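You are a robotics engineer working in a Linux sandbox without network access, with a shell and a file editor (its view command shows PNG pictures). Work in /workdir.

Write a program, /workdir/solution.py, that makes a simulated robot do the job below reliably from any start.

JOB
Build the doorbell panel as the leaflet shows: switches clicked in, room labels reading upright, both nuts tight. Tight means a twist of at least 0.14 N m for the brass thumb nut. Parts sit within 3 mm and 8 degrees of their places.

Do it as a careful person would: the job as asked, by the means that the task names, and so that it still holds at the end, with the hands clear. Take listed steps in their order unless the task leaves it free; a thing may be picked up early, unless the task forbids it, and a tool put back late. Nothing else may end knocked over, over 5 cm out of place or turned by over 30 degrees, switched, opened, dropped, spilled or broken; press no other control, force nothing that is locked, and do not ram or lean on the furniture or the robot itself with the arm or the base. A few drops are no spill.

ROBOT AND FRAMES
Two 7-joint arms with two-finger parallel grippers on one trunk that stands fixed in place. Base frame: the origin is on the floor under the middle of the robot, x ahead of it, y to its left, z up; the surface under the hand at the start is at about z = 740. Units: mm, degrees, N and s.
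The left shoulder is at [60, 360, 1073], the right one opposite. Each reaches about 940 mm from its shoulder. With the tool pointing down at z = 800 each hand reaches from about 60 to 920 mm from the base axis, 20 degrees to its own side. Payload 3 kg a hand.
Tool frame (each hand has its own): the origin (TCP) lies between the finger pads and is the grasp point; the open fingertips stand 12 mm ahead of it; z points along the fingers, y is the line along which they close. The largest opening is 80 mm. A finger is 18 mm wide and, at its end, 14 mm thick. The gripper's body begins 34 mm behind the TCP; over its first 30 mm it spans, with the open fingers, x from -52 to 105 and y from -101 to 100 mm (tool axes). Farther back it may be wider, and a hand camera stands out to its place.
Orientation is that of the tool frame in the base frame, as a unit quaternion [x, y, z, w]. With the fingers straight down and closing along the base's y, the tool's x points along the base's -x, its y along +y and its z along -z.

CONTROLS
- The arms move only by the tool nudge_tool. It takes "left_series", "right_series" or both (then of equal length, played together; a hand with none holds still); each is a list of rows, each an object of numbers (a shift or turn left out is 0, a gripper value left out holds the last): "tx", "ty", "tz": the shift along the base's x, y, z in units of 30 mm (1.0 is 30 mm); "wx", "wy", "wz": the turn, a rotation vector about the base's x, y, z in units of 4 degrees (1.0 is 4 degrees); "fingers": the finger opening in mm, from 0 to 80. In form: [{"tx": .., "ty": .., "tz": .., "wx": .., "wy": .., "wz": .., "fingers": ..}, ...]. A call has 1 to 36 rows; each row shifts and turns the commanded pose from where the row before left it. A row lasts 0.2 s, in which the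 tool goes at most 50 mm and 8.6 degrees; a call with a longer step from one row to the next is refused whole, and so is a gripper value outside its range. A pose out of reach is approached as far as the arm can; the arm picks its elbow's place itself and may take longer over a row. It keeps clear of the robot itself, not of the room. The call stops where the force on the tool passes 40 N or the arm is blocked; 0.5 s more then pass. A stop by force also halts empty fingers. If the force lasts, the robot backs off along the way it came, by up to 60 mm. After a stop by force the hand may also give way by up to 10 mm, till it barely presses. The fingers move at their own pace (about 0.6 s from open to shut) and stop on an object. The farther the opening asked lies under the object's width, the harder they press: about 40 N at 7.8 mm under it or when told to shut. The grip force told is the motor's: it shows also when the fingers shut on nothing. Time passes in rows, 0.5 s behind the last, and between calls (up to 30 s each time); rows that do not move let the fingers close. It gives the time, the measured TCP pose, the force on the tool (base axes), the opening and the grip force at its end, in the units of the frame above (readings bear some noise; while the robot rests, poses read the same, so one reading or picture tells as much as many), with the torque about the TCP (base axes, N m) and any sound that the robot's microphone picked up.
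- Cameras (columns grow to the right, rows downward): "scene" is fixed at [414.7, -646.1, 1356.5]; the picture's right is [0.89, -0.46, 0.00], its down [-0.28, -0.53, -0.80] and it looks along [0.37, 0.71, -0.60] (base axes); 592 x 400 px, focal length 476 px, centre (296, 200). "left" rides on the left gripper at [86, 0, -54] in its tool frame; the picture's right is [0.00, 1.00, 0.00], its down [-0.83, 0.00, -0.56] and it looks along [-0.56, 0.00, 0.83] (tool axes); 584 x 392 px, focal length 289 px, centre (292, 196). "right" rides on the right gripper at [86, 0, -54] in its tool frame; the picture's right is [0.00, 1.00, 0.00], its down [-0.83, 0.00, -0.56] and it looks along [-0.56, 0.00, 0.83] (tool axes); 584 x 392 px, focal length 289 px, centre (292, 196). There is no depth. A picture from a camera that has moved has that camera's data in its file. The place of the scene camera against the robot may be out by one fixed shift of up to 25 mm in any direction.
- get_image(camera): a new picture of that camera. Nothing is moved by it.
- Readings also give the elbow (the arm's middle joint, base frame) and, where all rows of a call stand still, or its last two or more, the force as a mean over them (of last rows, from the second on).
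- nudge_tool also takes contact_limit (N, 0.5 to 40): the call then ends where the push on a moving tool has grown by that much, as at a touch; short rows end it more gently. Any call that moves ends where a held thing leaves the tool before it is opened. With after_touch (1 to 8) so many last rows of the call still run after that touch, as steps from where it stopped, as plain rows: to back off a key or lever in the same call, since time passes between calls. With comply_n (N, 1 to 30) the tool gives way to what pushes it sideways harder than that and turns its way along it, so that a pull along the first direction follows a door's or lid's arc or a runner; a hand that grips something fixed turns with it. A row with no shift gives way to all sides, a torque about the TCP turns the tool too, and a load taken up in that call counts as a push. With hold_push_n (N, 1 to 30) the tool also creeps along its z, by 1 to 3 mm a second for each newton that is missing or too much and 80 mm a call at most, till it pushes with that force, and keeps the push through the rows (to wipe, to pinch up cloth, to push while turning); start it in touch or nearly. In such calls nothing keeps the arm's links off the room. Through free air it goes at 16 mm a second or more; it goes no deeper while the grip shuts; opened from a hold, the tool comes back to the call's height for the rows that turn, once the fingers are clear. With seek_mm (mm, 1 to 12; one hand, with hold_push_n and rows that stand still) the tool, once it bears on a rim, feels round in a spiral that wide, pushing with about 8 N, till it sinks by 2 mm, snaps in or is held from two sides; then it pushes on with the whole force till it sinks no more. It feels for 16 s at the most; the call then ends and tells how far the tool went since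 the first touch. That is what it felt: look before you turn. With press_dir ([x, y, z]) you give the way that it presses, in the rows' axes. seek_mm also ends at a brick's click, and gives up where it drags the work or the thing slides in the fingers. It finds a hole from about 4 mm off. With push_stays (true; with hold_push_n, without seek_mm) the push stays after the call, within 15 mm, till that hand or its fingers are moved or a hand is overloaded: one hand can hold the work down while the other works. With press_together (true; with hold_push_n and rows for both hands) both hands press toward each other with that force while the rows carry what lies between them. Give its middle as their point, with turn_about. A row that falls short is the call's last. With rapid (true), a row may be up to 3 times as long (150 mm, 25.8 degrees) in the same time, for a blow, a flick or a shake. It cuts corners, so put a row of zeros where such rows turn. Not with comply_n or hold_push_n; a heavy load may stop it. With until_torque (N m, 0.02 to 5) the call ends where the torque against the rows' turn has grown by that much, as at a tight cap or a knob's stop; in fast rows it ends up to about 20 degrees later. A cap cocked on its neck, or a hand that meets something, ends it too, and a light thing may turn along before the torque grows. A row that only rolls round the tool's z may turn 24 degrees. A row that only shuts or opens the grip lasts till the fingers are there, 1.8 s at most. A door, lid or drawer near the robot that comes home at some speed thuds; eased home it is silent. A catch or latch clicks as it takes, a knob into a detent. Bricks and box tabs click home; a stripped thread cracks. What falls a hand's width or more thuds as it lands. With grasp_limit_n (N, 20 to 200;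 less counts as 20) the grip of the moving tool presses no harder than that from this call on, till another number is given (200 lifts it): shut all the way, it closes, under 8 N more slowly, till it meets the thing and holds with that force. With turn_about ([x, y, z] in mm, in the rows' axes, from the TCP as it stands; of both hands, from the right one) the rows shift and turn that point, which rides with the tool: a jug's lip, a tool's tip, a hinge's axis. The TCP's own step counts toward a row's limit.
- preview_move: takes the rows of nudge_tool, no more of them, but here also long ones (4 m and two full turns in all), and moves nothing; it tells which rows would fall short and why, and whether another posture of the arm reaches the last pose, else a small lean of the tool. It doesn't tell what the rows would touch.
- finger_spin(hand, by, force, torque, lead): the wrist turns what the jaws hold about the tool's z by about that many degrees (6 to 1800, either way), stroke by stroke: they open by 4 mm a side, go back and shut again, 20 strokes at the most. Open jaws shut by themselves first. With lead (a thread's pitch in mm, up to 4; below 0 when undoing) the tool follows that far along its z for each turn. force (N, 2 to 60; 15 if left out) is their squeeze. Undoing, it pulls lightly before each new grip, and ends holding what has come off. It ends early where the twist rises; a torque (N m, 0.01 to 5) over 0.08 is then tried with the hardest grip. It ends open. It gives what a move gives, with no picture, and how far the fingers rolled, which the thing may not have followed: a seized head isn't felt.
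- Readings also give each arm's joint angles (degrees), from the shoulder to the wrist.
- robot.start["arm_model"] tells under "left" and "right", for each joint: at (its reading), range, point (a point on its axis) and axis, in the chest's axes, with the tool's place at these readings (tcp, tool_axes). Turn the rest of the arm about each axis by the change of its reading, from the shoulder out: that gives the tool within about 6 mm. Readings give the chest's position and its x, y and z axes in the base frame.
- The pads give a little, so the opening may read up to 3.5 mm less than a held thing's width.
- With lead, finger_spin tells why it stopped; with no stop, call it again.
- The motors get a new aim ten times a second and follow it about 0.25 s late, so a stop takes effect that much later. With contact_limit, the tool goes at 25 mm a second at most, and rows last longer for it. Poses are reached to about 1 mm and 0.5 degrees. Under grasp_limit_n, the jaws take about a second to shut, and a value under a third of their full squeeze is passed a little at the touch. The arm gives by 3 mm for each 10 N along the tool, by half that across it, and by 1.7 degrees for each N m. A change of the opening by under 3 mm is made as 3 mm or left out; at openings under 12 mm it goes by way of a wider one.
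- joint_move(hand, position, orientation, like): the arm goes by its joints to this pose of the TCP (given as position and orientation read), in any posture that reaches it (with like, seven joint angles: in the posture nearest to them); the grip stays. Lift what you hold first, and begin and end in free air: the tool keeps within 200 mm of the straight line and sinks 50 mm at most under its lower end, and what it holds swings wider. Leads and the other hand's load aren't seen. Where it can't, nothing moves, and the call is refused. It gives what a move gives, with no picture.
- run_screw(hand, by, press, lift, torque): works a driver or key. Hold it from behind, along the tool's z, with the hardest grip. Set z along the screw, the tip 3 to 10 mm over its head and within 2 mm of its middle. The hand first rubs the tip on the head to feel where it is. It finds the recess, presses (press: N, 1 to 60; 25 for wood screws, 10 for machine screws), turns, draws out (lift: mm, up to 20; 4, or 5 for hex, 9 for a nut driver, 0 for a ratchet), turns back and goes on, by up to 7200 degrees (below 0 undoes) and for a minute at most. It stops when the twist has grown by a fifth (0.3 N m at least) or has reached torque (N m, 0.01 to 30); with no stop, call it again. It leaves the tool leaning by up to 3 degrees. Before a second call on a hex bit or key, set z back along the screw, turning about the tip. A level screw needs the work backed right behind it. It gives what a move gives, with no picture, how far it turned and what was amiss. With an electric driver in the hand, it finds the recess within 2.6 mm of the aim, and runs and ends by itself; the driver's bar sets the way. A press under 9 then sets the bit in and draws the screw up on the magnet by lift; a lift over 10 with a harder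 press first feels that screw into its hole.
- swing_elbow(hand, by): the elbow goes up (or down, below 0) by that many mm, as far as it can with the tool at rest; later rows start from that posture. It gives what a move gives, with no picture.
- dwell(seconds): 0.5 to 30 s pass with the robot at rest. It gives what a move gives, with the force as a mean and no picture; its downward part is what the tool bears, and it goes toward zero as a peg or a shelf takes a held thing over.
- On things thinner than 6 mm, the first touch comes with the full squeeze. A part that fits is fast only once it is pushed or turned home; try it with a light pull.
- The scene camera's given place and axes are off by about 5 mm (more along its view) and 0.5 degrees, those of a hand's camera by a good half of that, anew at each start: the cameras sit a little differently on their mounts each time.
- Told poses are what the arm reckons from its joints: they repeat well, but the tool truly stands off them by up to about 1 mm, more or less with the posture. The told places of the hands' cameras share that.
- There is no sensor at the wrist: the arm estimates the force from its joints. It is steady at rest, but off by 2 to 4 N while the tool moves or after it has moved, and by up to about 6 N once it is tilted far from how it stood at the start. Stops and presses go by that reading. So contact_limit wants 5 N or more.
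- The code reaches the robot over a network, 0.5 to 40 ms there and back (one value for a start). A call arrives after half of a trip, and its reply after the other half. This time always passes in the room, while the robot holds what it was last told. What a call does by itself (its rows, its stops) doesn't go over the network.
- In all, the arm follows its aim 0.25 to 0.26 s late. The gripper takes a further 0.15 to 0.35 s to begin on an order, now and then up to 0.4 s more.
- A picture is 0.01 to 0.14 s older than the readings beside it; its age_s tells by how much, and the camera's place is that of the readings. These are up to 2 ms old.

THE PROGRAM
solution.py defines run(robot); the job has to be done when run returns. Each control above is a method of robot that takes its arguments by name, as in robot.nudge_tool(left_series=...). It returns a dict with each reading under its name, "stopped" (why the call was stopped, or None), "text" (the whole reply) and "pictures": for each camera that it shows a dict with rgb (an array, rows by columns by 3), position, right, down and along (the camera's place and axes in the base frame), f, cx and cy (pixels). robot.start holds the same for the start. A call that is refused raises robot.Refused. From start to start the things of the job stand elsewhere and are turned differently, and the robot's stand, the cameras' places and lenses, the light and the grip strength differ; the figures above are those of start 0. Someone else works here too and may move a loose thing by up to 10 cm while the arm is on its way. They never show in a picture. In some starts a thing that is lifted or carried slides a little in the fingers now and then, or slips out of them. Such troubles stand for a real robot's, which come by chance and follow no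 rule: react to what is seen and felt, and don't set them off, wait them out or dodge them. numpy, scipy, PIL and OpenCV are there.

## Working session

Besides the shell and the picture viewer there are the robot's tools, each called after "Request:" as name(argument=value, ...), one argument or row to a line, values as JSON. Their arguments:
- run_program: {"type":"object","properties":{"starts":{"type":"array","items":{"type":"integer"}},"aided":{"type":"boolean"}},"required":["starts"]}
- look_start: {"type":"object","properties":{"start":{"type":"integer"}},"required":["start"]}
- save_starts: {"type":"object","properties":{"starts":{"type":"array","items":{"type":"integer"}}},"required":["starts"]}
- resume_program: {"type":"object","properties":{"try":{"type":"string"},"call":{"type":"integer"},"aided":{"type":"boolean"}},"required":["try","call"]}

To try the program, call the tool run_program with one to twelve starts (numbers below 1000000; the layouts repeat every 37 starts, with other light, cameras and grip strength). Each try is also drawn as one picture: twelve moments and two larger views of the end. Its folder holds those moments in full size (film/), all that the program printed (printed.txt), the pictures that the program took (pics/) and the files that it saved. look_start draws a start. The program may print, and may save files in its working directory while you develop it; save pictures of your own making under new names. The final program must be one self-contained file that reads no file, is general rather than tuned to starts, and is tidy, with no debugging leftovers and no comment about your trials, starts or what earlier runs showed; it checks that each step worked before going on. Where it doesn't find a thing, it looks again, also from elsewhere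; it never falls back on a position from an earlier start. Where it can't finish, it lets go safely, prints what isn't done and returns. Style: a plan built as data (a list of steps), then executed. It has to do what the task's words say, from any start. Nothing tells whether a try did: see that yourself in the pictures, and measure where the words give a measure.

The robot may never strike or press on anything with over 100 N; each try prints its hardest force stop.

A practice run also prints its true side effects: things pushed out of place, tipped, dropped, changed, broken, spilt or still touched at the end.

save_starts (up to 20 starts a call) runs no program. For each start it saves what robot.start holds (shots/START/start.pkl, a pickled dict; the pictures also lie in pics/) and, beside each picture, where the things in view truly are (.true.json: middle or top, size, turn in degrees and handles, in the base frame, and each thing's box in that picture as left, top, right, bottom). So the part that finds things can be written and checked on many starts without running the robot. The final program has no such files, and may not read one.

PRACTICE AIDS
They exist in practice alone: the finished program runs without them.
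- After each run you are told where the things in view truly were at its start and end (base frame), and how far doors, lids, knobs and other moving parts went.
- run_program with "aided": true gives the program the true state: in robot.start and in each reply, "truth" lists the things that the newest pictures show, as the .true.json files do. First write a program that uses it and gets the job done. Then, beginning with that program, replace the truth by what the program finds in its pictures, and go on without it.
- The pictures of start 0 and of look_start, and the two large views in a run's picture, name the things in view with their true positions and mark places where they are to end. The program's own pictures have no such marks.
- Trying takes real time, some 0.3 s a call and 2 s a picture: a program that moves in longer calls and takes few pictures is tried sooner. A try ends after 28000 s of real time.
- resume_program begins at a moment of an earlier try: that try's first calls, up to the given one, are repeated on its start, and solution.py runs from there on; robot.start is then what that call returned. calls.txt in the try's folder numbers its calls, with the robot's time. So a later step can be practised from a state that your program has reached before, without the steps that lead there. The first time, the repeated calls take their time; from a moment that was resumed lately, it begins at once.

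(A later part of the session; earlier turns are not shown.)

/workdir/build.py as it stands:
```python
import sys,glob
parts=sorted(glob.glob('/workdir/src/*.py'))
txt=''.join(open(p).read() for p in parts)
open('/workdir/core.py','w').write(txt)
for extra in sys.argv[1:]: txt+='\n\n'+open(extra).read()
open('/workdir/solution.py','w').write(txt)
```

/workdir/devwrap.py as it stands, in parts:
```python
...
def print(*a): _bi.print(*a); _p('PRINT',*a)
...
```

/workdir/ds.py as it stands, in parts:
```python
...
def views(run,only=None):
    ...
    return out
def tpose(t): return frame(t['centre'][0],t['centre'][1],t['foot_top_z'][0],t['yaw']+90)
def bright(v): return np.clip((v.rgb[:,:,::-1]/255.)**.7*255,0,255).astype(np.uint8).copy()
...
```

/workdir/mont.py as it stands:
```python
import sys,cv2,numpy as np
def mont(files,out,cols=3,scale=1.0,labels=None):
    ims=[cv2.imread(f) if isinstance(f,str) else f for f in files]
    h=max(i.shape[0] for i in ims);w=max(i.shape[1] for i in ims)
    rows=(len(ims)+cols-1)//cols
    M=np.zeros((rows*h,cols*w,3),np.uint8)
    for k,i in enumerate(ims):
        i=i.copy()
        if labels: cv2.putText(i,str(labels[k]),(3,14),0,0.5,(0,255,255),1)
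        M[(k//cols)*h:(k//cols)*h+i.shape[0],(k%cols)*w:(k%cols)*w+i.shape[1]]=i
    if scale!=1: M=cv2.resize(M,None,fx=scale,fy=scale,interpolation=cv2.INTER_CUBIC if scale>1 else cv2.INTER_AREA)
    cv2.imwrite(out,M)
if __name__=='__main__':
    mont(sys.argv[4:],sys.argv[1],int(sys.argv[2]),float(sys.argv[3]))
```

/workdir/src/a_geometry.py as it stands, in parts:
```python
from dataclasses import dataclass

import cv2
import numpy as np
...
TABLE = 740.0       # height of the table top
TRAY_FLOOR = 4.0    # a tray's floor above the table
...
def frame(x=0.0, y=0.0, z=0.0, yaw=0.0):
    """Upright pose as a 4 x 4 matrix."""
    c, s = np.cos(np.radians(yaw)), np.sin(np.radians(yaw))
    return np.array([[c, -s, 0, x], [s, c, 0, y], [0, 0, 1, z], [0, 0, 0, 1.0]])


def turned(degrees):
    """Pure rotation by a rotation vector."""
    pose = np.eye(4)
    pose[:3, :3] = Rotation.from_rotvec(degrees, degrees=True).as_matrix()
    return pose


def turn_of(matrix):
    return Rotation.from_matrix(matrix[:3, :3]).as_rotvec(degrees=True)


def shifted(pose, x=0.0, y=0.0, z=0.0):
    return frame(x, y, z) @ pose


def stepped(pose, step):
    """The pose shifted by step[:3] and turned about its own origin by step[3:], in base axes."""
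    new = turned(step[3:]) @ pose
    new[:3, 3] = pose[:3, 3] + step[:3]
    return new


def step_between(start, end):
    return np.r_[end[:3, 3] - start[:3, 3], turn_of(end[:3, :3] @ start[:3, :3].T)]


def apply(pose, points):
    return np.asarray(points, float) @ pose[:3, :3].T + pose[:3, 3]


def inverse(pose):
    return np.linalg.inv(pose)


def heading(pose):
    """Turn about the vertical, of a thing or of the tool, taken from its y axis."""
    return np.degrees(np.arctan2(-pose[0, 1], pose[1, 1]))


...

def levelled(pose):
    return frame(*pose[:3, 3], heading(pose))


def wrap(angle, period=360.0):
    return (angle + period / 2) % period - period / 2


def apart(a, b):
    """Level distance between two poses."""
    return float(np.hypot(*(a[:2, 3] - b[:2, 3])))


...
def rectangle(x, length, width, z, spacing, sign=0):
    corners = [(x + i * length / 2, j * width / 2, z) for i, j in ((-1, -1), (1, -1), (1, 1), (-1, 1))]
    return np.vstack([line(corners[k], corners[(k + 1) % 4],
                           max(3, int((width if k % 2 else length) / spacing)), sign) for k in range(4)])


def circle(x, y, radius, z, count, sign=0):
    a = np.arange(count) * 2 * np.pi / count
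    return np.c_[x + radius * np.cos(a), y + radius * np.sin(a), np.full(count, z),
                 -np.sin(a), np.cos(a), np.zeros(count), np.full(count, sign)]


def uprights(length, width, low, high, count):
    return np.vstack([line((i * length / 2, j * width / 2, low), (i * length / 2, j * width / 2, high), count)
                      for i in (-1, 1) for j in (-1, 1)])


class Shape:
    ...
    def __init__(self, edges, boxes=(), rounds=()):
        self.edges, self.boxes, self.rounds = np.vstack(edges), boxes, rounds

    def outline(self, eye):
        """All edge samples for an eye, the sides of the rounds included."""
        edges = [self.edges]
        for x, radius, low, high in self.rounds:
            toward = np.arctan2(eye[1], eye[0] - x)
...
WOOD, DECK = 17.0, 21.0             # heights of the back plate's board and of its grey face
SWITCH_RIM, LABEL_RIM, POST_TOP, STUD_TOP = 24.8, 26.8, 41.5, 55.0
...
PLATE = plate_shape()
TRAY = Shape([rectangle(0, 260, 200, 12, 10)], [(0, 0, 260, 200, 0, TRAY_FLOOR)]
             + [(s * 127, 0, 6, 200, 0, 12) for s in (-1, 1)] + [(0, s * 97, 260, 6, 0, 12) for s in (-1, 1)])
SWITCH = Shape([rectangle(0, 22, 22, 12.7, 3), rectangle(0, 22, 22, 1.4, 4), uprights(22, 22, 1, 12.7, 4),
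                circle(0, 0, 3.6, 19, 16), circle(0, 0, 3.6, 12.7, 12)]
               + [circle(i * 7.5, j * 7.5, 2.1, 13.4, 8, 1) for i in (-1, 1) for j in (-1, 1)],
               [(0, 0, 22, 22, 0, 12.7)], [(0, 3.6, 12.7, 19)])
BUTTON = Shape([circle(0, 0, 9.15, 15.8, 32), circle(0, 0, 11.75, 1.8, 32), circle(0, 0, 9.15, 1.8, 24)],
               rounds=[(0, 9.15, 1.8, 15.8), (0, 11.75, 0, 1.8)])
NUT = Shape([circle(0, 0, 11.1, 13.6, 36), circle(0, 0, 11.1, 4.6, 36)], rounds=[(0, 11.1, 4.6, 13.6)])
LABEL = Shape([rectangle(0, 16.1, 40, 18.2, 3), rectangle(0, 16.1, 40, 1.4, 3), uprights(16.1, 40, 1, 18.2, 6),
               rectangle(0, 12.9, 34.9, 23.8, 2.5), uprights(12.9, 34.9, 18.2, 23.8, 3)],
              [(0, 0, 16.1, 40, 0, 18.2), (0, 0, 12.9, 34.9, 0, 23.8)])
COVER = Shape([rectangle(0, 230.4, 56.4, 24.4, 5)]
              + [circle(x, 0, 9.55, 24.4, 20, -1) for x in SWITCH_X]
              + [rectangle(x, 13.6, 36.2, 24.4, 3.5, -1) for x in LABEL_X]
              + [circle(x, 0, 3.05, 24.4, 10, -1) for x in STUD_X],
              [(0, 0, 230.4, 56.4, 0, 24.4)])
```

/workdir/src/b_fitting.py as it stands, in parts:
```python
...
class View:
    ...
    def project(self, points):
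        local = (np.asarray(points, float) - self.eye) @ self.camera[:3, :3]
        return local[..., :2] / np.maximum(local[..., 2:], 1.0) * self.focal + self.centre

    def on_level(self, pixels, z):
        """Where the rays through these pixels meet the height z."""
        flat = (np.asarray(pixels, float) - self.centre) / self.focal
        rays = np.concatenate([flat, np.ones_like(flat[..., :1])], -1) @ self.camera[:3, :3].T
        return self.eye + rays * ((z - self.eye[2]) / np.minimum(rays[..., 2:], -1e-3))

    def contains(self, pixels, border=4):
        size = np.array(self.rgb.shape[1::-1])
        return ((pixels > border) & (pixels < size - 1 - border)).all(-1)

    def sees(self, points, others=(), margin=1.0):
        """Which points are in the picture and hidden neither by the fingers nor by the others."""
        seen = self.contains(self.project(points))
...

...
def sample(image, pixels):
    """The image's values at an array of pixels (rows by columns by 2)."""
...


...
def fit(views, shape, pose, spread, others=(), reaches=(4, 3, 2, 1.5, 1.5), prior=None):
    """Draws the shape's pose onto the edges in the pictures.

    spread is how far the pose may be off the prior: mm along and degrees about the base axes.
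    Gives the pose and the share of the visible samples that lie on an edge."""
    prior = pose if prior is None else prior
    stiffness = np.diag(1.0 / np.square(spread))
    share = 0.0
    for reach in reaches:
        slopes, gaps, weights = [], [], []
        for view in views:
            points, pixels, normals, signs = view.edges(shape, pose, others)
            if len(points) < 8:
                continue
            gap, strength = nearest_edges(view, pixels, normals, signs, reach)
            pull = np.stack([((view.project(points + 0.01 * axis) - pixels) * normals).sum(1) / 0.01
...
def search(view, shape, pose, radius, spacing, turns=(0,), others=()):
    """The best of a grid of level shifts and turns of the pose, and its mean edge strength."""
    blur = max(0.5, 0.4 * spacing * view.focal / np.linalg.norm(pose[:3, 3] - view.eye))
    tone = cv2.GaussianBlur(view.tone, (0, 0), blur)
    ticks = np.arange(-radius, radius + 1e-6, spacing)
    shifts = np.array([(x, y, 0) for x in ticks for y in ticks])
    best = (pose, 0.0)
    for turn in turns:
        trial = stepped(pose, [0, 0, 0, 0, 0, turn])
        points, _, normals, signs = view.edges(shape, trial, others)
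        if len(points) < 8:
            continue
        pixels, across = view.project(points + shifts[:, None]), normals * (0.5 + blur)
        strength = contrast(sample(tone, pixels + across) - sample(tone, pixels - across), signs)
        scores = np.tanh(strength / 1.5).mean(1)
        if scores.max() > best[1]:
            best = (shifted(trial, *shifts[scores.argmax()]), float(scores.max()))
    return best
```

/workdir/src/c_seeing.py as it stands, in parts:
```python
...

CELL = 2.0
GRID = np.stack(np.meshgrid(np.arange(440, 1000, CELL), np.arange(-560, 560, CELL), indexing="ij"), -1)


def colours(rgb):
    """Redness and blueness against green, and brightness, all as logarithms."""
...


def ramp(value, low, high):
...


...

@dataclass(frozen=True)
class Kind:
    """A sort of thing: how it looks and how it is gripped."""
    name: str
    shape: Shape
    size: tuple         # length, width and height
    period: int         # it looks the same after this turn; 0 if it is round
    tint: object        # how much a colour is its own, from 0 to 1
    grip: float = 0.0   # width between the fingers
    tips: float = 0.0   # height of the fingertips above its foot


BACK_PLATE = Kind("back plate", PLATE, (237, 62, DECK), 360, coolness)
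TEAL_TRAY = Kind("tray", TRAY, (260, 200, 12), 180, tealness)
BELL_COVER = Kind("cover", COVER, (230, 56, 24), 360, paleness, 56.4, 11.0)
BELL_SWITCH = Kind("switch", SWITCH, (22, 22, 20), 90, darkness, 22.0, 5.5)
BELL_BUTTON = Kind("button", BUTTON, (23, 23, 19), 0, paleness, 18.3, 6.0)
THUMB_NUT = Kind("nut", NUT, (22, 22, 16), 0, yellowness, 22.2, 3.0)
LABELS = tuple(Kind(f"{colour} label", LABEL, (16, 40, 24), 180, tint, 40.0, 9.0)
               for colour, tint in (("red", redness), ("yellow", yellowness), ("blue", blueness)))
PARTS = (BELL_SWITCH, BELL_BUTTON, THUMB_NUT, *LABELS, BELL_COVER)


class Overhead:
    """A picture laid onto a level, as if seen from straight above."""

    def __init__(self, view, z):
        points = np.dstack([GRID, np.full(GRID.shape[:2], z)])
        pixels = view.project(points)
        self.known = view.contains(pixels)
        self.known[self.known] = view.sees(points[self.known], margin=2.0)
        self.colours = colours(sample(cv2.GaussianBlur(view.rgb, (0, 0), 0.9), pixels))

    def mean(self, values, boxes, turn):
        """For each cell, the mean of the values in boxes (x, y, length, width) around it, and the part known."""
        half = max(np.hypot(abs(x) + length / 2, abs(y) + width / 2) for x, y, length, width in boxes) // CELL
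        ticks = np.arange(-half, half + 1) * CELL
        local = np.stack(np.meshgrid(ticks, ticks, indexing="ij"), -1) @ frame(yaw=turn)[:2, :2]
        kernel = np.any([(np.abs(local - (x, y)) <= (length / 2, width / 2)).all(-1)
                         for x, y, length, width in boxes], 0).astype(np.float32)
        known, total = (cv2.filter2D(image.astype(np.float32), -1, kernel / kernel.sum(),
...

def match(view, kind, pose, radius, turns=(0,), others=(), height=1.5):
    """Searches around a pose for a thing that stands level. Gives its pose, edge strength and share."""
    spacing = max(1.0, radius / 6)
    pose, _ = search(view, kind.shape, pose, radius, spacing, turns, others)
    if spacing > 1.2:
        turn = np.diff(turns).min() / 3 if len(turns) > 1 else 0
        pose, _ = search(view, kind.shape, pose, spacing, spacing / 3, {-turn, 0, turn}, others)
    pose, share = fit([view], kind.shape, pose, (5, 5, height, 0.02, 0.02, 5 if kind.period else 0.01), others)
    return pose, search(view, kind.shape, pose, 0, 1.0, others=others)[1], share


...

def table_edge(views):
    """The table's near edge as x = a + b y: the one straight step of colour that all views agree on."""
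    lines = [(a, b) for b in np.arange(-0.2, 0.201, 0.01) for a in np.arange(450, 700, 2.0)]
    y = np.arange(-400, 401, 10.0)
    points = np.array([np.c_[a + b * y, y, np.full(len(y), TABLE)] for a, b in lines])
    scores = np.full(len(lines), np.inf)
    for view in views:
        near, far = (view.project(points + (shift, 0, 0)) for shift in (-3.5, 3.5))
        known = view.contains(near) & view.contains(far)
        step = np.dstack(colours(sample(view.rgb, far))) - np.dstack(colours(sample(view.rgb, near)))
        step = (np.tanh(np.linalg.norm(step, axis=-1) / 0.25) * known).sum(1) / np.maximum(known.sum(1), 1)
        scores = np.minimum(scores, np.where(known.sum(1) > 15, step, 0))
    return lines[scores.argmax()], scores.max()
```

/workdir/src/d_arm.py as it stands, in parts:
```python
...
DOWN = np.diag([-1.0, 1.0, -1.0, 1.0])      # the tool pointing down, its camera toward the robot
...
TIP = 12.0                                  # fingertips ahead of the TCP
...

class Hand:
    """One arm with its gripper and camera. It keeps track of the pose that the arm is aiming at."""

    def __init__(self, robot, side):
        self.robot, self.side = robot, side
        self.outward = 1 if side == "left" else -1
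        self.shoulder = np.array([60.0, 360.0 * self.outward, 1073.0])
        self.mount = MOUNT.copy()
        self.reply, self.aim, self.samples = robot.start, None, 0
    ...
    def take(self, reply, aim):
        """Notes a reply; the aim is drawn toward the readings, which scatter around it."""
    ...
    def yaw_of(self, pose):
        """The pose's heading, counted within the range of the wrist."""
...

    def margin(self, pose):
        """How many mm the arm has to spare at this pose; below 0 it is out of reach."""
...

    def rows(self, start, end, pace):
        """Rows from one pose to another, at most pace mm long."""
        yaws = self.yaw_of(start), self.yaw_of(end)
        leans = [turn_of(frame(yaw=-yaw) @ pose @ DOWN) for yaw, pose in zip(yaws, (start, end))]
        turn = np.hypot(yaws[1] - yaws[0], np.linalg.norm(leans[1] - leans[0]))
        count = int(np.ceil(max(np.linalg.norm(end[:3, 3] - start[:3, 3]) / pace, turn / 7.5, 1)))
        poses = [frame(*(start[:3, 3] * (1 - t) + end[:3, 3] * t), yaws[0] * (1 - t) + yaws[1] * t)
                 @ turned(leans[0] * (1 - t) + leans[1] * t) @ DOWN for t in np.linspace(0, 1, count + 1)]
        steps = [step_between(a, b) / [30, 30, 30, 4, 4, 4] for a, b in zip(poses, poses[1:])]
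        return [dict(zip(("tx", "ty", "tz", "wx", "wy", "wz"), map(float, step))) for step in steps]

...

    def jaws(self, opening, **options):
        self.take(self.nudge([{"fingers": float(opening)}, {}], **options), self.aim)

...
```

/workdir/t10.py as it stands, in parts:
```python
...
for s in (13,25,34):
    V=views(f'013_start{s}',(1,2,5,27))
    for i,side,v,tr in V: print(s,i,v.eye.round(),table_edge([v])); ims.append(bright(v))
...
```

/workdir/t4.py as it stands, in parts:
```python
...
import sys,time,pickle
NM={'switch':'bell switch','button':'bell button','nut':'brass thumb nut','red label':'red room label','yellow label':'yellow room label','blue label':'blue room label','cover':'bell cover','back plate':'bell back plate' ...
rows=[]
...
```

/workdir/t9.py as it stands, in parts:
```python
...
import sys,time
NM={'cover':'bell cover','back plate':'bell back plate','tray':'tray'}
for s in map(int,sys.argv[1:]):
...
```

```bash
cd /workdir && python3 - <<'E'
import re
p='src/a_geometry.py'; s=open(p).read()
s=s.replace('''from dataclasses import dataclass
''','''from dataclasses import dataclass
from itertools import product
''')
s=s.replace('''def levelled(pose):''','''def spun(pose, degrees):
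    """The pose turned about the vertical through its origin."""
    return stepped(pose, [0, 0, 0, 0, 0, degrees])


def levelled(pose):''')
s=s.replace('''def uprights(''','''def patch(xs, ys, z, spacing):
    """Points that cover a level rectangle."""
    ticks = [np.linspace(low, high, int((high - low) / spacing) + 2) for low, high in (xs, ys)]
    return np.array([(x, y, z) for x in ticks[0] for y in ticks[1]])


def uprights(''')
s=s.replace('''        self.edges, self.boxes, self.rounds = np.vstack(edges), boxes, rounds
''','''        self.edges, self.boxes, self.rounds = np.vstack(edges), boxes, rounds
        self.hulls = [np.array(list(product((x - length / 2, x + length / 2), (y - width / 2, y + width / 2), levels)))
                      for x, y, length, width, *levels in boxes]
        self.hulls += [np.vstack([circle(x, 0, radius, z, 12)[:, :3] for z in levels]) for x, radius, *levels in rounds]
        self.corners = np.vstack(self.hulls)
''')
open(p,'w').write(s)

p='src/b_fitting.py'; s=open(p).read()
s=s.replace("spread is how far the pose may be off the prior: mm along and degrees about the base axes.","spread is how far the pose may be off the prior: mm along and degrees about its own axes.")
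s=s.replace("    stiffness = np.diag(1.0 / np.square(spread))\n","    axes = np.kron(np.eye(2), prior[:3, :3])\n    stiffness = axes / np.square(spread) @ axes.T\n")
s=s.replace("trial = stepped(pose, [0, 0, 0, 0, 0, turn])","trial = spun(pose, turn)")
open(p,'w').write(s)

p='src/d_arm.py'; s=open(p).read()
a=s.index("    def rows(self"); b=s.index("    def jaws(")
s=s[:a]+'''    def path(self, start, end, pace):
        """Poses from one to another, at most pace mm apart."""
        yaws = self.yaw_of(start), self.yaw_of(end)
        leans = [turn_of(frame(yaw=-yaw) @ pose @ DOWN) for yaw, pose in zip(yaws, (start, end))]
        turn = np.hypot(yaws[1] - yaws[0], np.linalg.norm(leans[1] - leans[0]))
        count = int(np.ceil(max(np.linalg.norm(end[:3, 3] - start[:3, 3]) / pace, turn / min(7.5, pace / 2), 1)))
        return [frame(*(start[:3, 3] * (1 - t) + end[:3, 3] * t), yaws[0] * (1 - t) + yaws[1] * t)
                @ turned(leans[0] * (1 - t) + leans[1] * t) @ DOWN for t in np.linspace(0, 1, count + 1)]

    def nudge(self, rows, **options):
        return self.robot.nudge_tool(**{f"{self.side}_series": rows}, **options)

    def move(self, *poses, pace=35.0, opening=None, **options):
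        """Goes through the poses. Gives whether nothing stopped it."""
        path = [self.aim] + [pose for a, b in zip((self.aim, *poses), poses) for pose in self.path(a, b, pace)[1:]]
        steps = [step_between(a, b) / [30, 30, 30, 4, 4, 4] for a, b in zip(path, path[1:])]
        rows = [dict(zip(("tx", "ty", "tz", "wx", "wy", "wz"), map(float, step))) for step in steps]
        if opening is not None:
            rows[0]["fingers"] = float(opening)
        for first in range(0, len(rows), 36):
            reply = self.nudge(rows[first:first + 36], **options)
            if reply["stopped"]:
                self.take(reply, None)
                return False
        self.take(reply, poses[-1])
        return True

    def press(self, force, rows=({},) * 5, **options):
        """Pushes along the fingers with this force. Gives the reply."""
        return self.take(self.nudge(list(rows), hold_push_n=force, **options), None)

'''+s[b:]
s=s.replace('''class Hand:''','''def underside(shut, opening):
    """Points on the gripper's underside in the tool frame, with the way of its fingers between two openings."""
    finger = np.vstack([patch((-half, half), (shut / 2, opening / 2 + thickness), z, 3.5)
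                        for half, thickness, z in ((9, 14, TIP), (10.5, 20, -6), (11, 28, -20))])
    return np.vstack([finger, finger * (1, -1, 1),
                      patch((-35, 35), (-101, 101), -34, 7), patch((-52, 105), (-28, 28), -34, 7)])


class Hand:''')
open(p,'w').write(s)

p='src/c_seeing.py'; s=open(p).read()
s=s.replace('''CELL = 2.0
GRID = np.stack(np.meshgrid(np.arange(440, 1000, CELL), np.arange(-560, 560, CELL), indexing="ij"), -1)


''','')
a=s.index("@dataclass(frozen=True)"); b=s.index("def match(")
s=s[:a]+'''@dataclass(frozen=True)
class Kind:
    """A sort of thing: how it looks and how it is handled."""
    name: str
    shape: Shape
    size: tuple             # length, width and height
    period: int             # its shape is the same after this turn; 0 if it is round
    tint: object            # how much a colour is its own, from 0 to 1
    widths: tuple = ()      # between the fingers, taken across and taken lengthwise
    tips: float = 0.0       # height of the fingertips above its foot
    squeeze: float = 200.0  # limit of the grip force
    entry: float = 0.0      # how far it goes down from the mouth of its seat


BACK_PLATE = Kind("back plate", PLATE, (237, 62, DECK), 360, coolness)
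TEAL_TRAY = Kind("tray", TRAY, (260, 200, 12), 180, tealness)
BELL_COVER = Kind("cover", COVER, (230, 56, 24), 360, paleness, (56.4,), 11, 200, STUD_TOP - DECK)
BELL_SWITCH = Kind("switch", SWITCH, (22, 22, 20), 90, darkness, (22, 22), 5.5, 200, SWITCH_RIM - DECK)
BELL_BUTTON = Kind("button", BUTTON, (23, 23, 19), 0, paleness, (18.3, 18.3), 6, 25, 6.5)
THUMB_NUT = Kind("nut", NUT, (22, 22, 16), 0, yellowness, (22.2, 22.2), 3, 25, 4.0)
LABELS = tuple(Kind(f"{colour} label", LABEL, (16, 40, 24), 180, tint, (40, 16.1), 9, 200, LABEL_RIM - DECK)
               for colour, tint in (("red", redness), ("yellow", yellowness), ("blue", blueness)))
SMALL_PARTS = (BELL_SWITCH, BELL_BUTTON, THUMB_NUT, *LABELS)


@dataclass(eq=False)
class Thing:
    kind: Kind
    pose: np.ndarray
    quality: float = 1.0    # how well the pictures bear it out, from 0 to 1

    @property
    def solid(self):
        return self.kind.shape, self.pose

    @property
    def corners(self):
        return apply(self.pose, self.kind.shape.corners)


class Overhead:
    """A picture laid onto a level, as if seen from straight above."""

    def __init__(self, view, z, cell):
        self.cell = cell
        x, y = np.meshgrid(np.arange(440, 1000, cell), np.arange(-560, 560, cell), indexing="ij")
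        self.points = np.dstack([x, y, np.full(x.shape, z)])
        pixels = view.project(self.points)
        self.known = view.contains(pixels)
        self.known[self.known] = view.sees(self.points[self.known], margin=2.0)
        self.colours = colours(sample(cv2.GaussianBlur(view.rgb, (0, 0), 0.45 * cell), pixels))

    def mean(self, values, boxes, turn):
        """For each cell, the mean of the values in boxes (x, y, length, width) around it, and the part known."""
        half = max(np.hypot(abs(x) + length / 2, abs(y) + width / 2) for x, y, length, width in boxes) // self.cell
        ticks = np.arange(-half, half + 1) * self.cell
        local = np.stack(np.meshgrid(ticks, ticks, indexing="ij"), -1) @ frame(yaw=turn)[:2, :2]
        kernel = np.any([(np.abs(local - (x, y)) <= (length / 2, width / 2)).all(-1)
                         for x, y, length, width in boxes], 0).astype(np.float32)
        known, total = (cv2.filter2D(image.astype(np.float32), -1, kernel / kernel.sum(),
                                     borderType=cv2.BORDER_CONSTANT) for image in (self.known, values * self.known))
        return total / np.maximum(known, 1e-3), known

    def patches(self, kind, count):
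        """Rough poses of the patches of the kind's size and colour that stand out most."""
        length, width, _ = kind.size
        if kind in SMALL_PARTS:
            turns, body = (0,), [(0, 0, 18, 18)]
            around = [[(26 * i, 26 * j, 10 + 40 * abs(j), 10 + 40 * abs(i))]
                      for i, j in ((1, 0), (-1, 0), (0, 1), (0, -1))]
        else:
            turns, body = range(-90, 90, 5), [(0, 0, length, width)]
            around = [[(0, s * (width / 2 + 12), length, 16)] for s in (-1, 1)]
            around.append([(s * (length / 2 + 12), 0, 16, width) for s in (-1, 1)])
        tint = kind.tint(*self.colours)
        best, best_turn = np.zeros(tint.shape), np.zeros(tint.shape)
        for turn in turns:
            inside, known = self.mean(tint, body, turn)
            steps = [(inside - outside) * (seen > 0.1)
                     for outside, seen in (self.mean(tint, boxes, turn) for boxes in around)]
            score = np.sort(steps, 0)[:2].mean(0) * ramp(known, 0.3, 0.8)
            best_turn[score > best] = turn
            best = np.maximum(best, score)
        found = []
        while len(found) < count and best.max() > 0.08:
            cell = np.unravel_index(best.argmax(), best.shape)
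            found.append(frame(*self.points[cell], best_turn[cell]))
            best[np.linalg.norm(self.points - self.points[cell], axis=-1) < max(22, 0.6 * width)] = 0
        return found


def own_colour(view, kind, pose):
    """How much of a small part's own colours the picture shows where the part would be."""
    def tinted(tint, points):
        return float(tint(*colours(sample(view.rgb, view.project(apply(pose, points))[None]))).mean())

    length, width, height = kind.size
    face = [(i * length * 0.27, j * width * 0.27, height * 0.7) for i in (-1, 0, 1) for j in (-1, 0, 1)]
    if kind is BELL_SWITCH:
        return min(2 * tinted(darkness, face), tinted(orangeness, [(0, 0, 18.5), (0, 0, 17)]))
    return min(1.0, 1.3 * tinted(kind.tint, face)) if kind in SMALL_PARTS else 1.0


def judged(view, kind, pose, share, others=()):
    strength = search(view, kind.shape, pose, 0, 1.0, others=others)[1]
    return Thing(kind, pose, strength * share * own_colour(view, kind, pose))


def match(view, kind, pose, radius, turns=(0,), others=(), height=0.4):
    """The best fit of a level thing around a pose."""
    spacing = max(1.0, radius / 6)
    pose, _ = search(view, kind.shape, pose, radius, spacing, turns, others)
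    if spacing > 1.2:
        turn = np.diff(turns).min() / 3 if len(turns) > 1 else 0
        pose, _ = search(view, kind.shape, pose, spacing, spacing / 3, sorted({-turn, 0, turn}), others)
    spread = (5, 5, height, 0.01, 0.01, 5 if kind.period else 0.01)
    return judged(view, kind, *fit([view], kind.shape, pose, spread, others), others)


def best_of(things):
    return max(things, key=lambda thing: thing.quality, default=None)


def reads_upright(view, pose):
    """Whether a label's print is upright toward its x axis: the gap before the number is then on the right."""
    x, y = np.meshgrid(np.arange(-4.5, 5.1, 0.25), np.arange(-11.5, 11.6, 0.25), indexing="ij")
    face = sample(view.tone, view.project(apply(pose, np.dstack([x, y, np.full(x.shape, 24.0)]))))
    ink = np.convolve(face.std(0).sum(-1), np.ones(7), "valid")
    return ink[:15].min() < ink[-15:].min()


def find_large(view, kind, foot):
    """The likeliest large things of a kind in a picture, standing at about this height."""
    return [best_of(match(view, kind, shifted(spun(pose, turn), z=-kind.size[2]), 15, (-5, -2.5, 0, 2.5, 5), height=1)
                    for turn in range(0, kind.period, 180))
            for pose in Overhead(view, foot + kind.size[2], 4.0).patches(kind, 3)]


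'''+s[s.index("def table_edge"):]
s=s.replace("    return lines[scores.argmax()], scores.max()","    return lines[scores.argmax()] if scores.max() > 0.55 else None")
open(p,'w').write(s)
E
cat > src/e_bench.py <<'E'


# ---------------------------------------------------------------- what is on the table

class Relief:
    """Heights of things on a raster of 1 mm, grown sideways by a margin. Behind x = back it rises steeply."""

    ORIGIN = np.array([350.0, -700.0])

    def __init__(self, things, margin=0, back=np.inf):
        self.heights = np.full((750, 1400), TABLE, np.float32)
        hulls = [apply(thing.pose, hull) for thing in things for hull in thing.kind.shape.hulls]
        for hull in sorted(hulls, key=lambda points: points[:, 2].max()):
            outline = cv2.convexHull(np.round((hull[:, :2] - self.ORIGIN)[:, ::-1] * 16).astype(np.int32))
            cv2.fillConvexPoly(self.heights, outline, float(hull[:, 2].max()), shift=4)
        self.heights = cv2.dilate(self.heights, cv2.getStructuringElement(cv2.MORPH_ELLIPSE, (2 * margin + 1,) * 2))
        behind = self.ORIGIN[0] + np.arange(len(self.heights)) - back
        self.heights[behind > 30] = TABLE + 1.7 * behind[behind > 30, None]

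    def under(self, points):
        cells = np.clip(np.round(points[:, :2] - self.ORIGIN).astype(int), 0, np.array(self.heights.shape) - 1)
        return self.heights[cells[:, 0], cells[:, 1]]

    def headroom(self, pose, points):
        """The least height above the relief of these points, given in the pose's frame."""
        points = apply(pose, points)
        return float((points[:, 2] - self.under(points)).min())


def footprint(kind, margin=0.0):
    x, y = np.abs(kind.shape.corners[:, :2]).max(0) + margin
    return patch((-x, x), (-y, y), 0, 4)


class Bench:
    """What the pictures have shown of the table and the things on it."""

    def __init__(self):
        self.plate = None       # pose of the back plate
        self.trays = []
        self.loose = []
        self.mounted = []       # kinds and places, in the plate's frame
        self.edge = None        # the table's near edge: x = edge[0] + edge[1] * y
        self.back = np.inf      # the work lies before this x

    def panel(self):
        """The plate and what has been mounted on it."""
        if self.plate is None:
            return []
        return [Thing(BACK_PLATE, self.plate)] + [Thing(kind, self.plate @ place) for kind, place in self.mounted]

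    def covered(self):
        return any(kind is BELL_COVER for kind, _ in self.mounted)

    def relief(self, margin, without=None):
        things = self.panel() + self.trays + [thing for thing in self.loose if thing is not without]
        return Relief(things, margin, self.back)

    def inset(self, pose):
        """How far a pose lies behind the table's edge."""
        return pose[0, 3] - self.edge[0] - self.edge[1] * pose[1, 3]

    def floor(self, point):
        """Height of the table or the tray at a point."""
        inside = any((np.abs(apply(inverse(tray.pose), point)[:2]) < (129, 99)).all() for tray in self.trays)
        return TABLE + TRAY_FLOOR * inside

    def over_plate(self, point, margin=0.0):
        return self.plate is not None and bool(
            (np.abs(apply(inverse(self.plate), point)[:2]) < (128 + margin, 55 + margin)).all())

    def resting_places(self, view, kind, point):
        """Where a part could stand that the picture shows in the direction of this point."""
        on_plate = [WOOD, DECK + 24] if self.covered() else [WOOD, DECK, LABEL_RIM - 1]
        for level in [0.0, TRAY_FLOOR] + on_plate:
            foot = view.on_level(view.project(point), TABLE + level + 0.45 * kind.size[2])
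            foot[2] = TABLE + level
            if self.over_plate(foot) if level in on_plate else foot[2] == self.floor(foot):
                yield frame(*foot)

    def measure(self, view, kind, pose, radius, turns):
        """Looks for a loose part around a pose, and for a label also reads which way is up."""
        others = [thing.solid for thing in self.panel()] if self.over_plate(pose[:3, 3], 20) else ()
        thing = match(view, kind, pose, radius, turns, others)
        if kind in LABELS and not reads_upright(view, thing.pose):
            thing.pose = spun(thing.pose, 180)
        return thing

    def notice(self, view):
        """Brings the list of loose small parts up to date with a picture."""
        above, found = Overhead(view, TABLE + 10, 2.0), []
        for kind in SMALL_PARTS:
            mounted = [view.project(thing.corners).mean(0) for thing in self.panel() if thing.kind is kind]
            for pose in above.patches(kind, 8):
                size = 14 * view.focal / np.linalg.norm(pose[:3, 3] - view.eye)
                if all(np.linalg.norm(view.project(pose[:3, 3]) - pixel) > size for pixel in mounted):
                    found += [self.measure(view, kind, foot, 9, range(0, kind.period or 1, 10))
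                              for foot in self.resting_places(view, kind, pose[:3, 3])]
        kept = []
        for thing in sorted(found, key=lambda entry: -entry.quality):
            if (thing.quality > 0.28 and view.sees(thing.corners).all() and thing.pose[0, 3] < self.back + 20
                    and all(apart(thing.pose, other.pose) > 16 for other in kept)):
                kept.append(thing)
        hiding = [thing.solid for thing in self.panel()]
        for thing in self.loose:
            in_view = (view.sees(thing.corners, margin=3.0).all() and view.sees(thing.corners, hiding).mean() > 0.4
                       and np.linalg.norm(thing.pose[:3, 3] - view.eye) < 300)
            replaced = any(apart(thing.pose, other.pose) < 16 for other in kept)
            if thing.kind is BELL_COVER or not (in_view or replaced):
                kept.append(thing)
        self.loose = kept

    def notice_large(self, views):
        """Finds the plate, the trays and the loose cover in overviews."""
        if self.covered():
            cover = best_of(thing for view in views for thing in find_large(view, BELL_COVER, TABLE + DECK))
            if cover and cover.quality > 0.4:
                self.plate = frame(*cover.pose[:2, 3], TABLE, heading(cover.pose))
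        else:
            plate = best_of(thing for view in views for thing in find_large(view, BACK_PLATE, TABLE))
            if plate and plate.quality > (0.25 if self.mounted else 0.36):
                self.plate = frame(*plate.pose[:2, 3], TABLE, heading(plate.pose))
            cover = best_of(thing for view in views for thing in find_large(view, BELL_COVER, TABLE + TRAY_FLOOR))
            if cover and cover.quality > 0.45:
                self.loose = [thing for thing in self.loose if thing.kind is not BELL_COVER] + [cover]
        for view in views:
            for tray in find_large(view, TEAL_TRAY, TABLE):
                if tray.quality > 0.42 and view.sees(tray.corners).mean() > 0.6:
                    self.trays = [other for other in self.trays if apart(other.pose, tray.pose) > 150] + [tray]

    def follow_plate(self, views, held=()):
        """Measures the plate anew in close pictures; held is what the hand shows in each. Gives whether it did."""
        lead = next(thing for thing in self.panel() if thing.kind is (BELL_COVER if self.covered() else BACK_PLATE))
        on_top = [thing for thing in self.panel()[1:] if thing.kind is THUMB_NUT or not self.covered()]
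        others = [thing.solid for thing in on_top + list(held)]
        for radius, turns in ((4, (-1, 0, 1)), (15, range(-9, 10, 3))):
            seen = match(views[0], lead.kind, lead.pose, radius, turns, others, height=1.0)
            if seen.quality > 0.25:
                pose, _ = fit(views, lead.kind.shape, seen.pose, (5, 5, 1, 0.01, 0.01, 5), others, (2, 1.5))
                self.plate = pose @ inverse(lead.pose) @ self.plate
                return True
        return False
E
python3 build.py
cat > t11.py <<'E'
from ds import *
import sys,time
NM={'switch':'bell switch','button':'bell button','nut':'brass thumb nut','red label':'red room label','yellow label':'yellow room label','blue label':'blue room label','cover':'bell cover','back plate':'bell back plate','tray':'tray'}
def report(B,TR):
    out='';hit=set()
    for t in B.panel()+B.trays+B.loose:
        T=[(k,tpose(u)) for k,u in TR.items() if NM[t.kind.name] in u['name']]; k,u=min(T,key=lambda u:apart(u[1],t.pose)); d=apart(u,t.pose); a=wrap(heading(t.pose)-heading(u),(360 if t.kind in LABELS else t.kind.period) or 1e-3)
        if d<12: hit.add(k)
        if d>5 or abs(a)>3 or t.quality<.4: out+=f' [{t.kind.name} q{t.quality:.2f} d{d:.0f} a{a:.0f} {t.pose[:3,3].round()}]'
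    return out+''.join(f' MISSING {k}' for k in TR if k not in hit and any(n in k[0] for n in NM.values()))
for s in map(int,sys.argv[1:]):
    V=views(f'013_start{s}'); TR={(t['name'],tuple(t['centre'])):t for _,_,_,tr in V for t in tr if 'foot_top_z' in t}; D={i:v for i,_,v,_ in V}
    B=Bench(); t0=time.time(); B.notice_large([D[5],D[27]]); B.back=max(t.corners[:,0].max() for t in B.panel()+B.trays); t1=time.time()
    for i in(5,7,27,29): B.notice(D[i])
    print(s,f'{t1-t0:.0f}s {time.time()-t1:.0f}s',report(B,TR),flush=True)
    for i in(9,14,19,31,36,41,46): B.notice(D[i])
    print('   ',report(B,TR),flush=True)
E
export OMP_NUM_THREADS=1 OPENBLAS_NUM_THREADS=1
time (python3 t11.py 3 5 9 13 17 22 >o1 & python3 t11.py 25 27 31 33 34 12 >o2; wait); cat o1 o2
```

```text
3 7s 11s  [button q0.31 d139 a-0 [890. -39. 757.]] [button q0.35 d133 a0 [841. -63. 766.]] [button q0.34 d182 a0 [909. -80. 757.]]
     [button q0.31 d139 a-0 [890. -39. 757.]] [button q0.35 d133 a0 [841. -63. 766.]] [button q0.34 d182 a0 [909. -80. 757.]]
5 8s 9s 
    
9 7s 12s  [tray q0.90 d10 a-0 [752. 173. 740.]]
     [tray q0.90 d10 a-0 [752. 173. 740.]]
13 10s 13s 
    
17 9s 10s  [tray q0.99 d6 a-0 [742. 264. 740.]] [button q0.53 d216 a0 [867.  34. 757.]] [button q0.41 d183 a0 [870.  78. 757.]] [button q0.33 d185 a-0 [859.  66. 766.]]
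     [tray q0.99 d6 a-0 [742. 264. 740.]] [button q0.53 d216 a0 [867.  34. 757.]] [button q0.41 d183 a0 [870.  78. 757.]] [button q0.33 d185 a-0 [859.  66. 766.]]
22 9s 15s  [tray q0.92 d6 a0 [740. 168. 739.]] [nut q0.88 d6 a0 [816. 126. 744.]] [nut q0.82 d7 a0 [815. 205. 744.]] [button q0.32 d165 a0 [764. -52. 757.]] [button q0.29 d172 a0 [835. -35. 761.]] [button q0.37 d191 a0 [819. -64. 766.]] [button q0.34 d145 a-0 [771. -31. 757.]]
     [tray q0.92 d6 a0 [740. 168. 739.]] [button q0.32 d165 a0 [764. -52. 757.]] [button q0.29 d172 a0 [835. -35. 761.]] [button q0.37 d191 a0 [819. -64. 766.]] [button q0.34 d145 a-0 [771. -31. 757.]]
25 8s 10s  [tray q0.86 d6 a-0 [753. 268. 741.]] [button q0.39 d208 a0 [886.  47. 757.]] [button q0.32 d154 a0 [848.  87. 766.]] [button q0.44 d191 a-0 [871.  58. 766.]]
     [tray q0.86 d6 a-0 [753. 268. 741.]] [button q0.39 d208 a0 [886.  47. 757.]] [button q0.32 d154 a0 [848.  87. 766.]] [button q0.44 d191 a-0 [871.  58. 766.]]
27 9s 11s  [tray q0.74 d6 a-1 [ 717. -375.  740.]] [button q0.79 d5 a-0 [747.  17. 744.]] [nut q0.67 d5 a0 [823.  34. 744.]] [blue label q0.30 d1 a-0 [ 771. -312.  744.]] [yellow label q0.29 d15 a1 [ 642. -367.  744.]] [button q0.78 d6 a-0 [748.  76. 744.]] [nut q0.54 d7 a0 [824. 115. 744.]] [button q0.38 d222 a-0 [ 897. -151.  740.]] MISSING ('red room label', (704.0, -333.0, 756.0))
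     [tray q0.74 d6 a-1 [ 717. -375.  740.]] [button q0.38 d222 a-0 [ 897. -151.  740.]] MISSING ('bell button', (745.0, 12.0, 753.0))
31 8s 11s  [yellow label q0.36 d16 a-179 [ 679. -329.  744.]] [nut q0.44 d403 a-0 [ 699. -355.  744.]]
    
33 9s 12s  [tray q0.92 d6 a0 [ 749. -374.  741.]] [nut q0.41 d215 a0 [ 844. -183.  740.]] [nut q0.49 d244 a0 [ 781. -198.  740.]] [nut q0.34 d314 a0 [ 680. -223.  740.]] [button q0.75 d158 a-0 [ 877. -120.  740.]] [button q0.42 d160 a0 [ 806. -147.  757.]] [button q0.33 d180 a-0 [ 869. -149.  757.]] [button q0.31 d138 a0 [ 858. -108.  757.]]
     [tray q0.92 d6 a0 [ 749. -374.  741.]] [yellow label q0.43 d8 a-0 [ 678. -345.  744.]] [button q0.36 d200 a-0 [ 730. -179.  757.]] [button q0.33 d215 a-0 [ 716. -190.  766.]] [nut q0.41 d215 a0 [ 844. -183.  740.]] [nut q0.49 d244 a0 [ 781. -198.  740.]] [nut q0.34 d314 a0 [ 680. -223.  740.]] [button q0.75 d158 a-0 [ 877. -120.  740.]] [button q0.42 d160 a0 [ 806. -147.  757.]] [button q0.33 d180 a-0 [ 869. -149.  757.]] [button q0.31 d138 a0 [ 858. -108.  757.]]
34 9s 10s  [tray q0.98 d7 a-0 [741. 264. 741.]] [button q0.29 d150 a-0 [850. 106. 757.]]
     [tray q0.98 d7 a-0 [741. 264. 741.]] [blue label q0.73 d6 a-0 [ 775. -128.  744.]] [blue label q0.28 d34 a178 [ 748. -137.  744.]] [button q0.29 d150 a-0 [850. 106. 757.]] MISSING ('bell button', (745.0, 270.0, 753.0))
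12 9s 12s  [button q0.78 d6 a-0 [746. 168. 744.]] [button q0.30 d209 a0 [805. -38. 757.]] MISSING ('teal cover tray', (755.0, -245.0, 746.0))
     [red label q0.48 d6 a2 [ 750. -190.  740.]] [yellow label q0.38 d4 a-1 [ 682. -207.  740.]] [blue label q0.35 d7 a1 [ 823. -183.  740.]] [button q0.30 d209 a0 [805. -38. 757.]] MISSING ('bell button', (745.0, 162.0, 753.0)) MISSING ('teal cover tray', (755.0, -245.0, 746.0))
real	3m31.560s
user	6m50.333s
sys	0m2.398s
```

```bash
cd /workdir && cat > t12.py <<'E'
from ds import *
import sys
ims=[]
for a in sys.argv[2:]:
    s,i=a.split(':'); (i,side,v,tr),=views(f'013_start{s}',(int(i),)); ims.append(bright(v))
mont(ims,'v/a.png',3,float(sys.argv[1]),sys.argv[2:])
E
python3 t12.py 0.9 27:29 31:29 12:27 33:29 34:36 33:5 27:19 33:7 5:9
```

```text
(no output)
```

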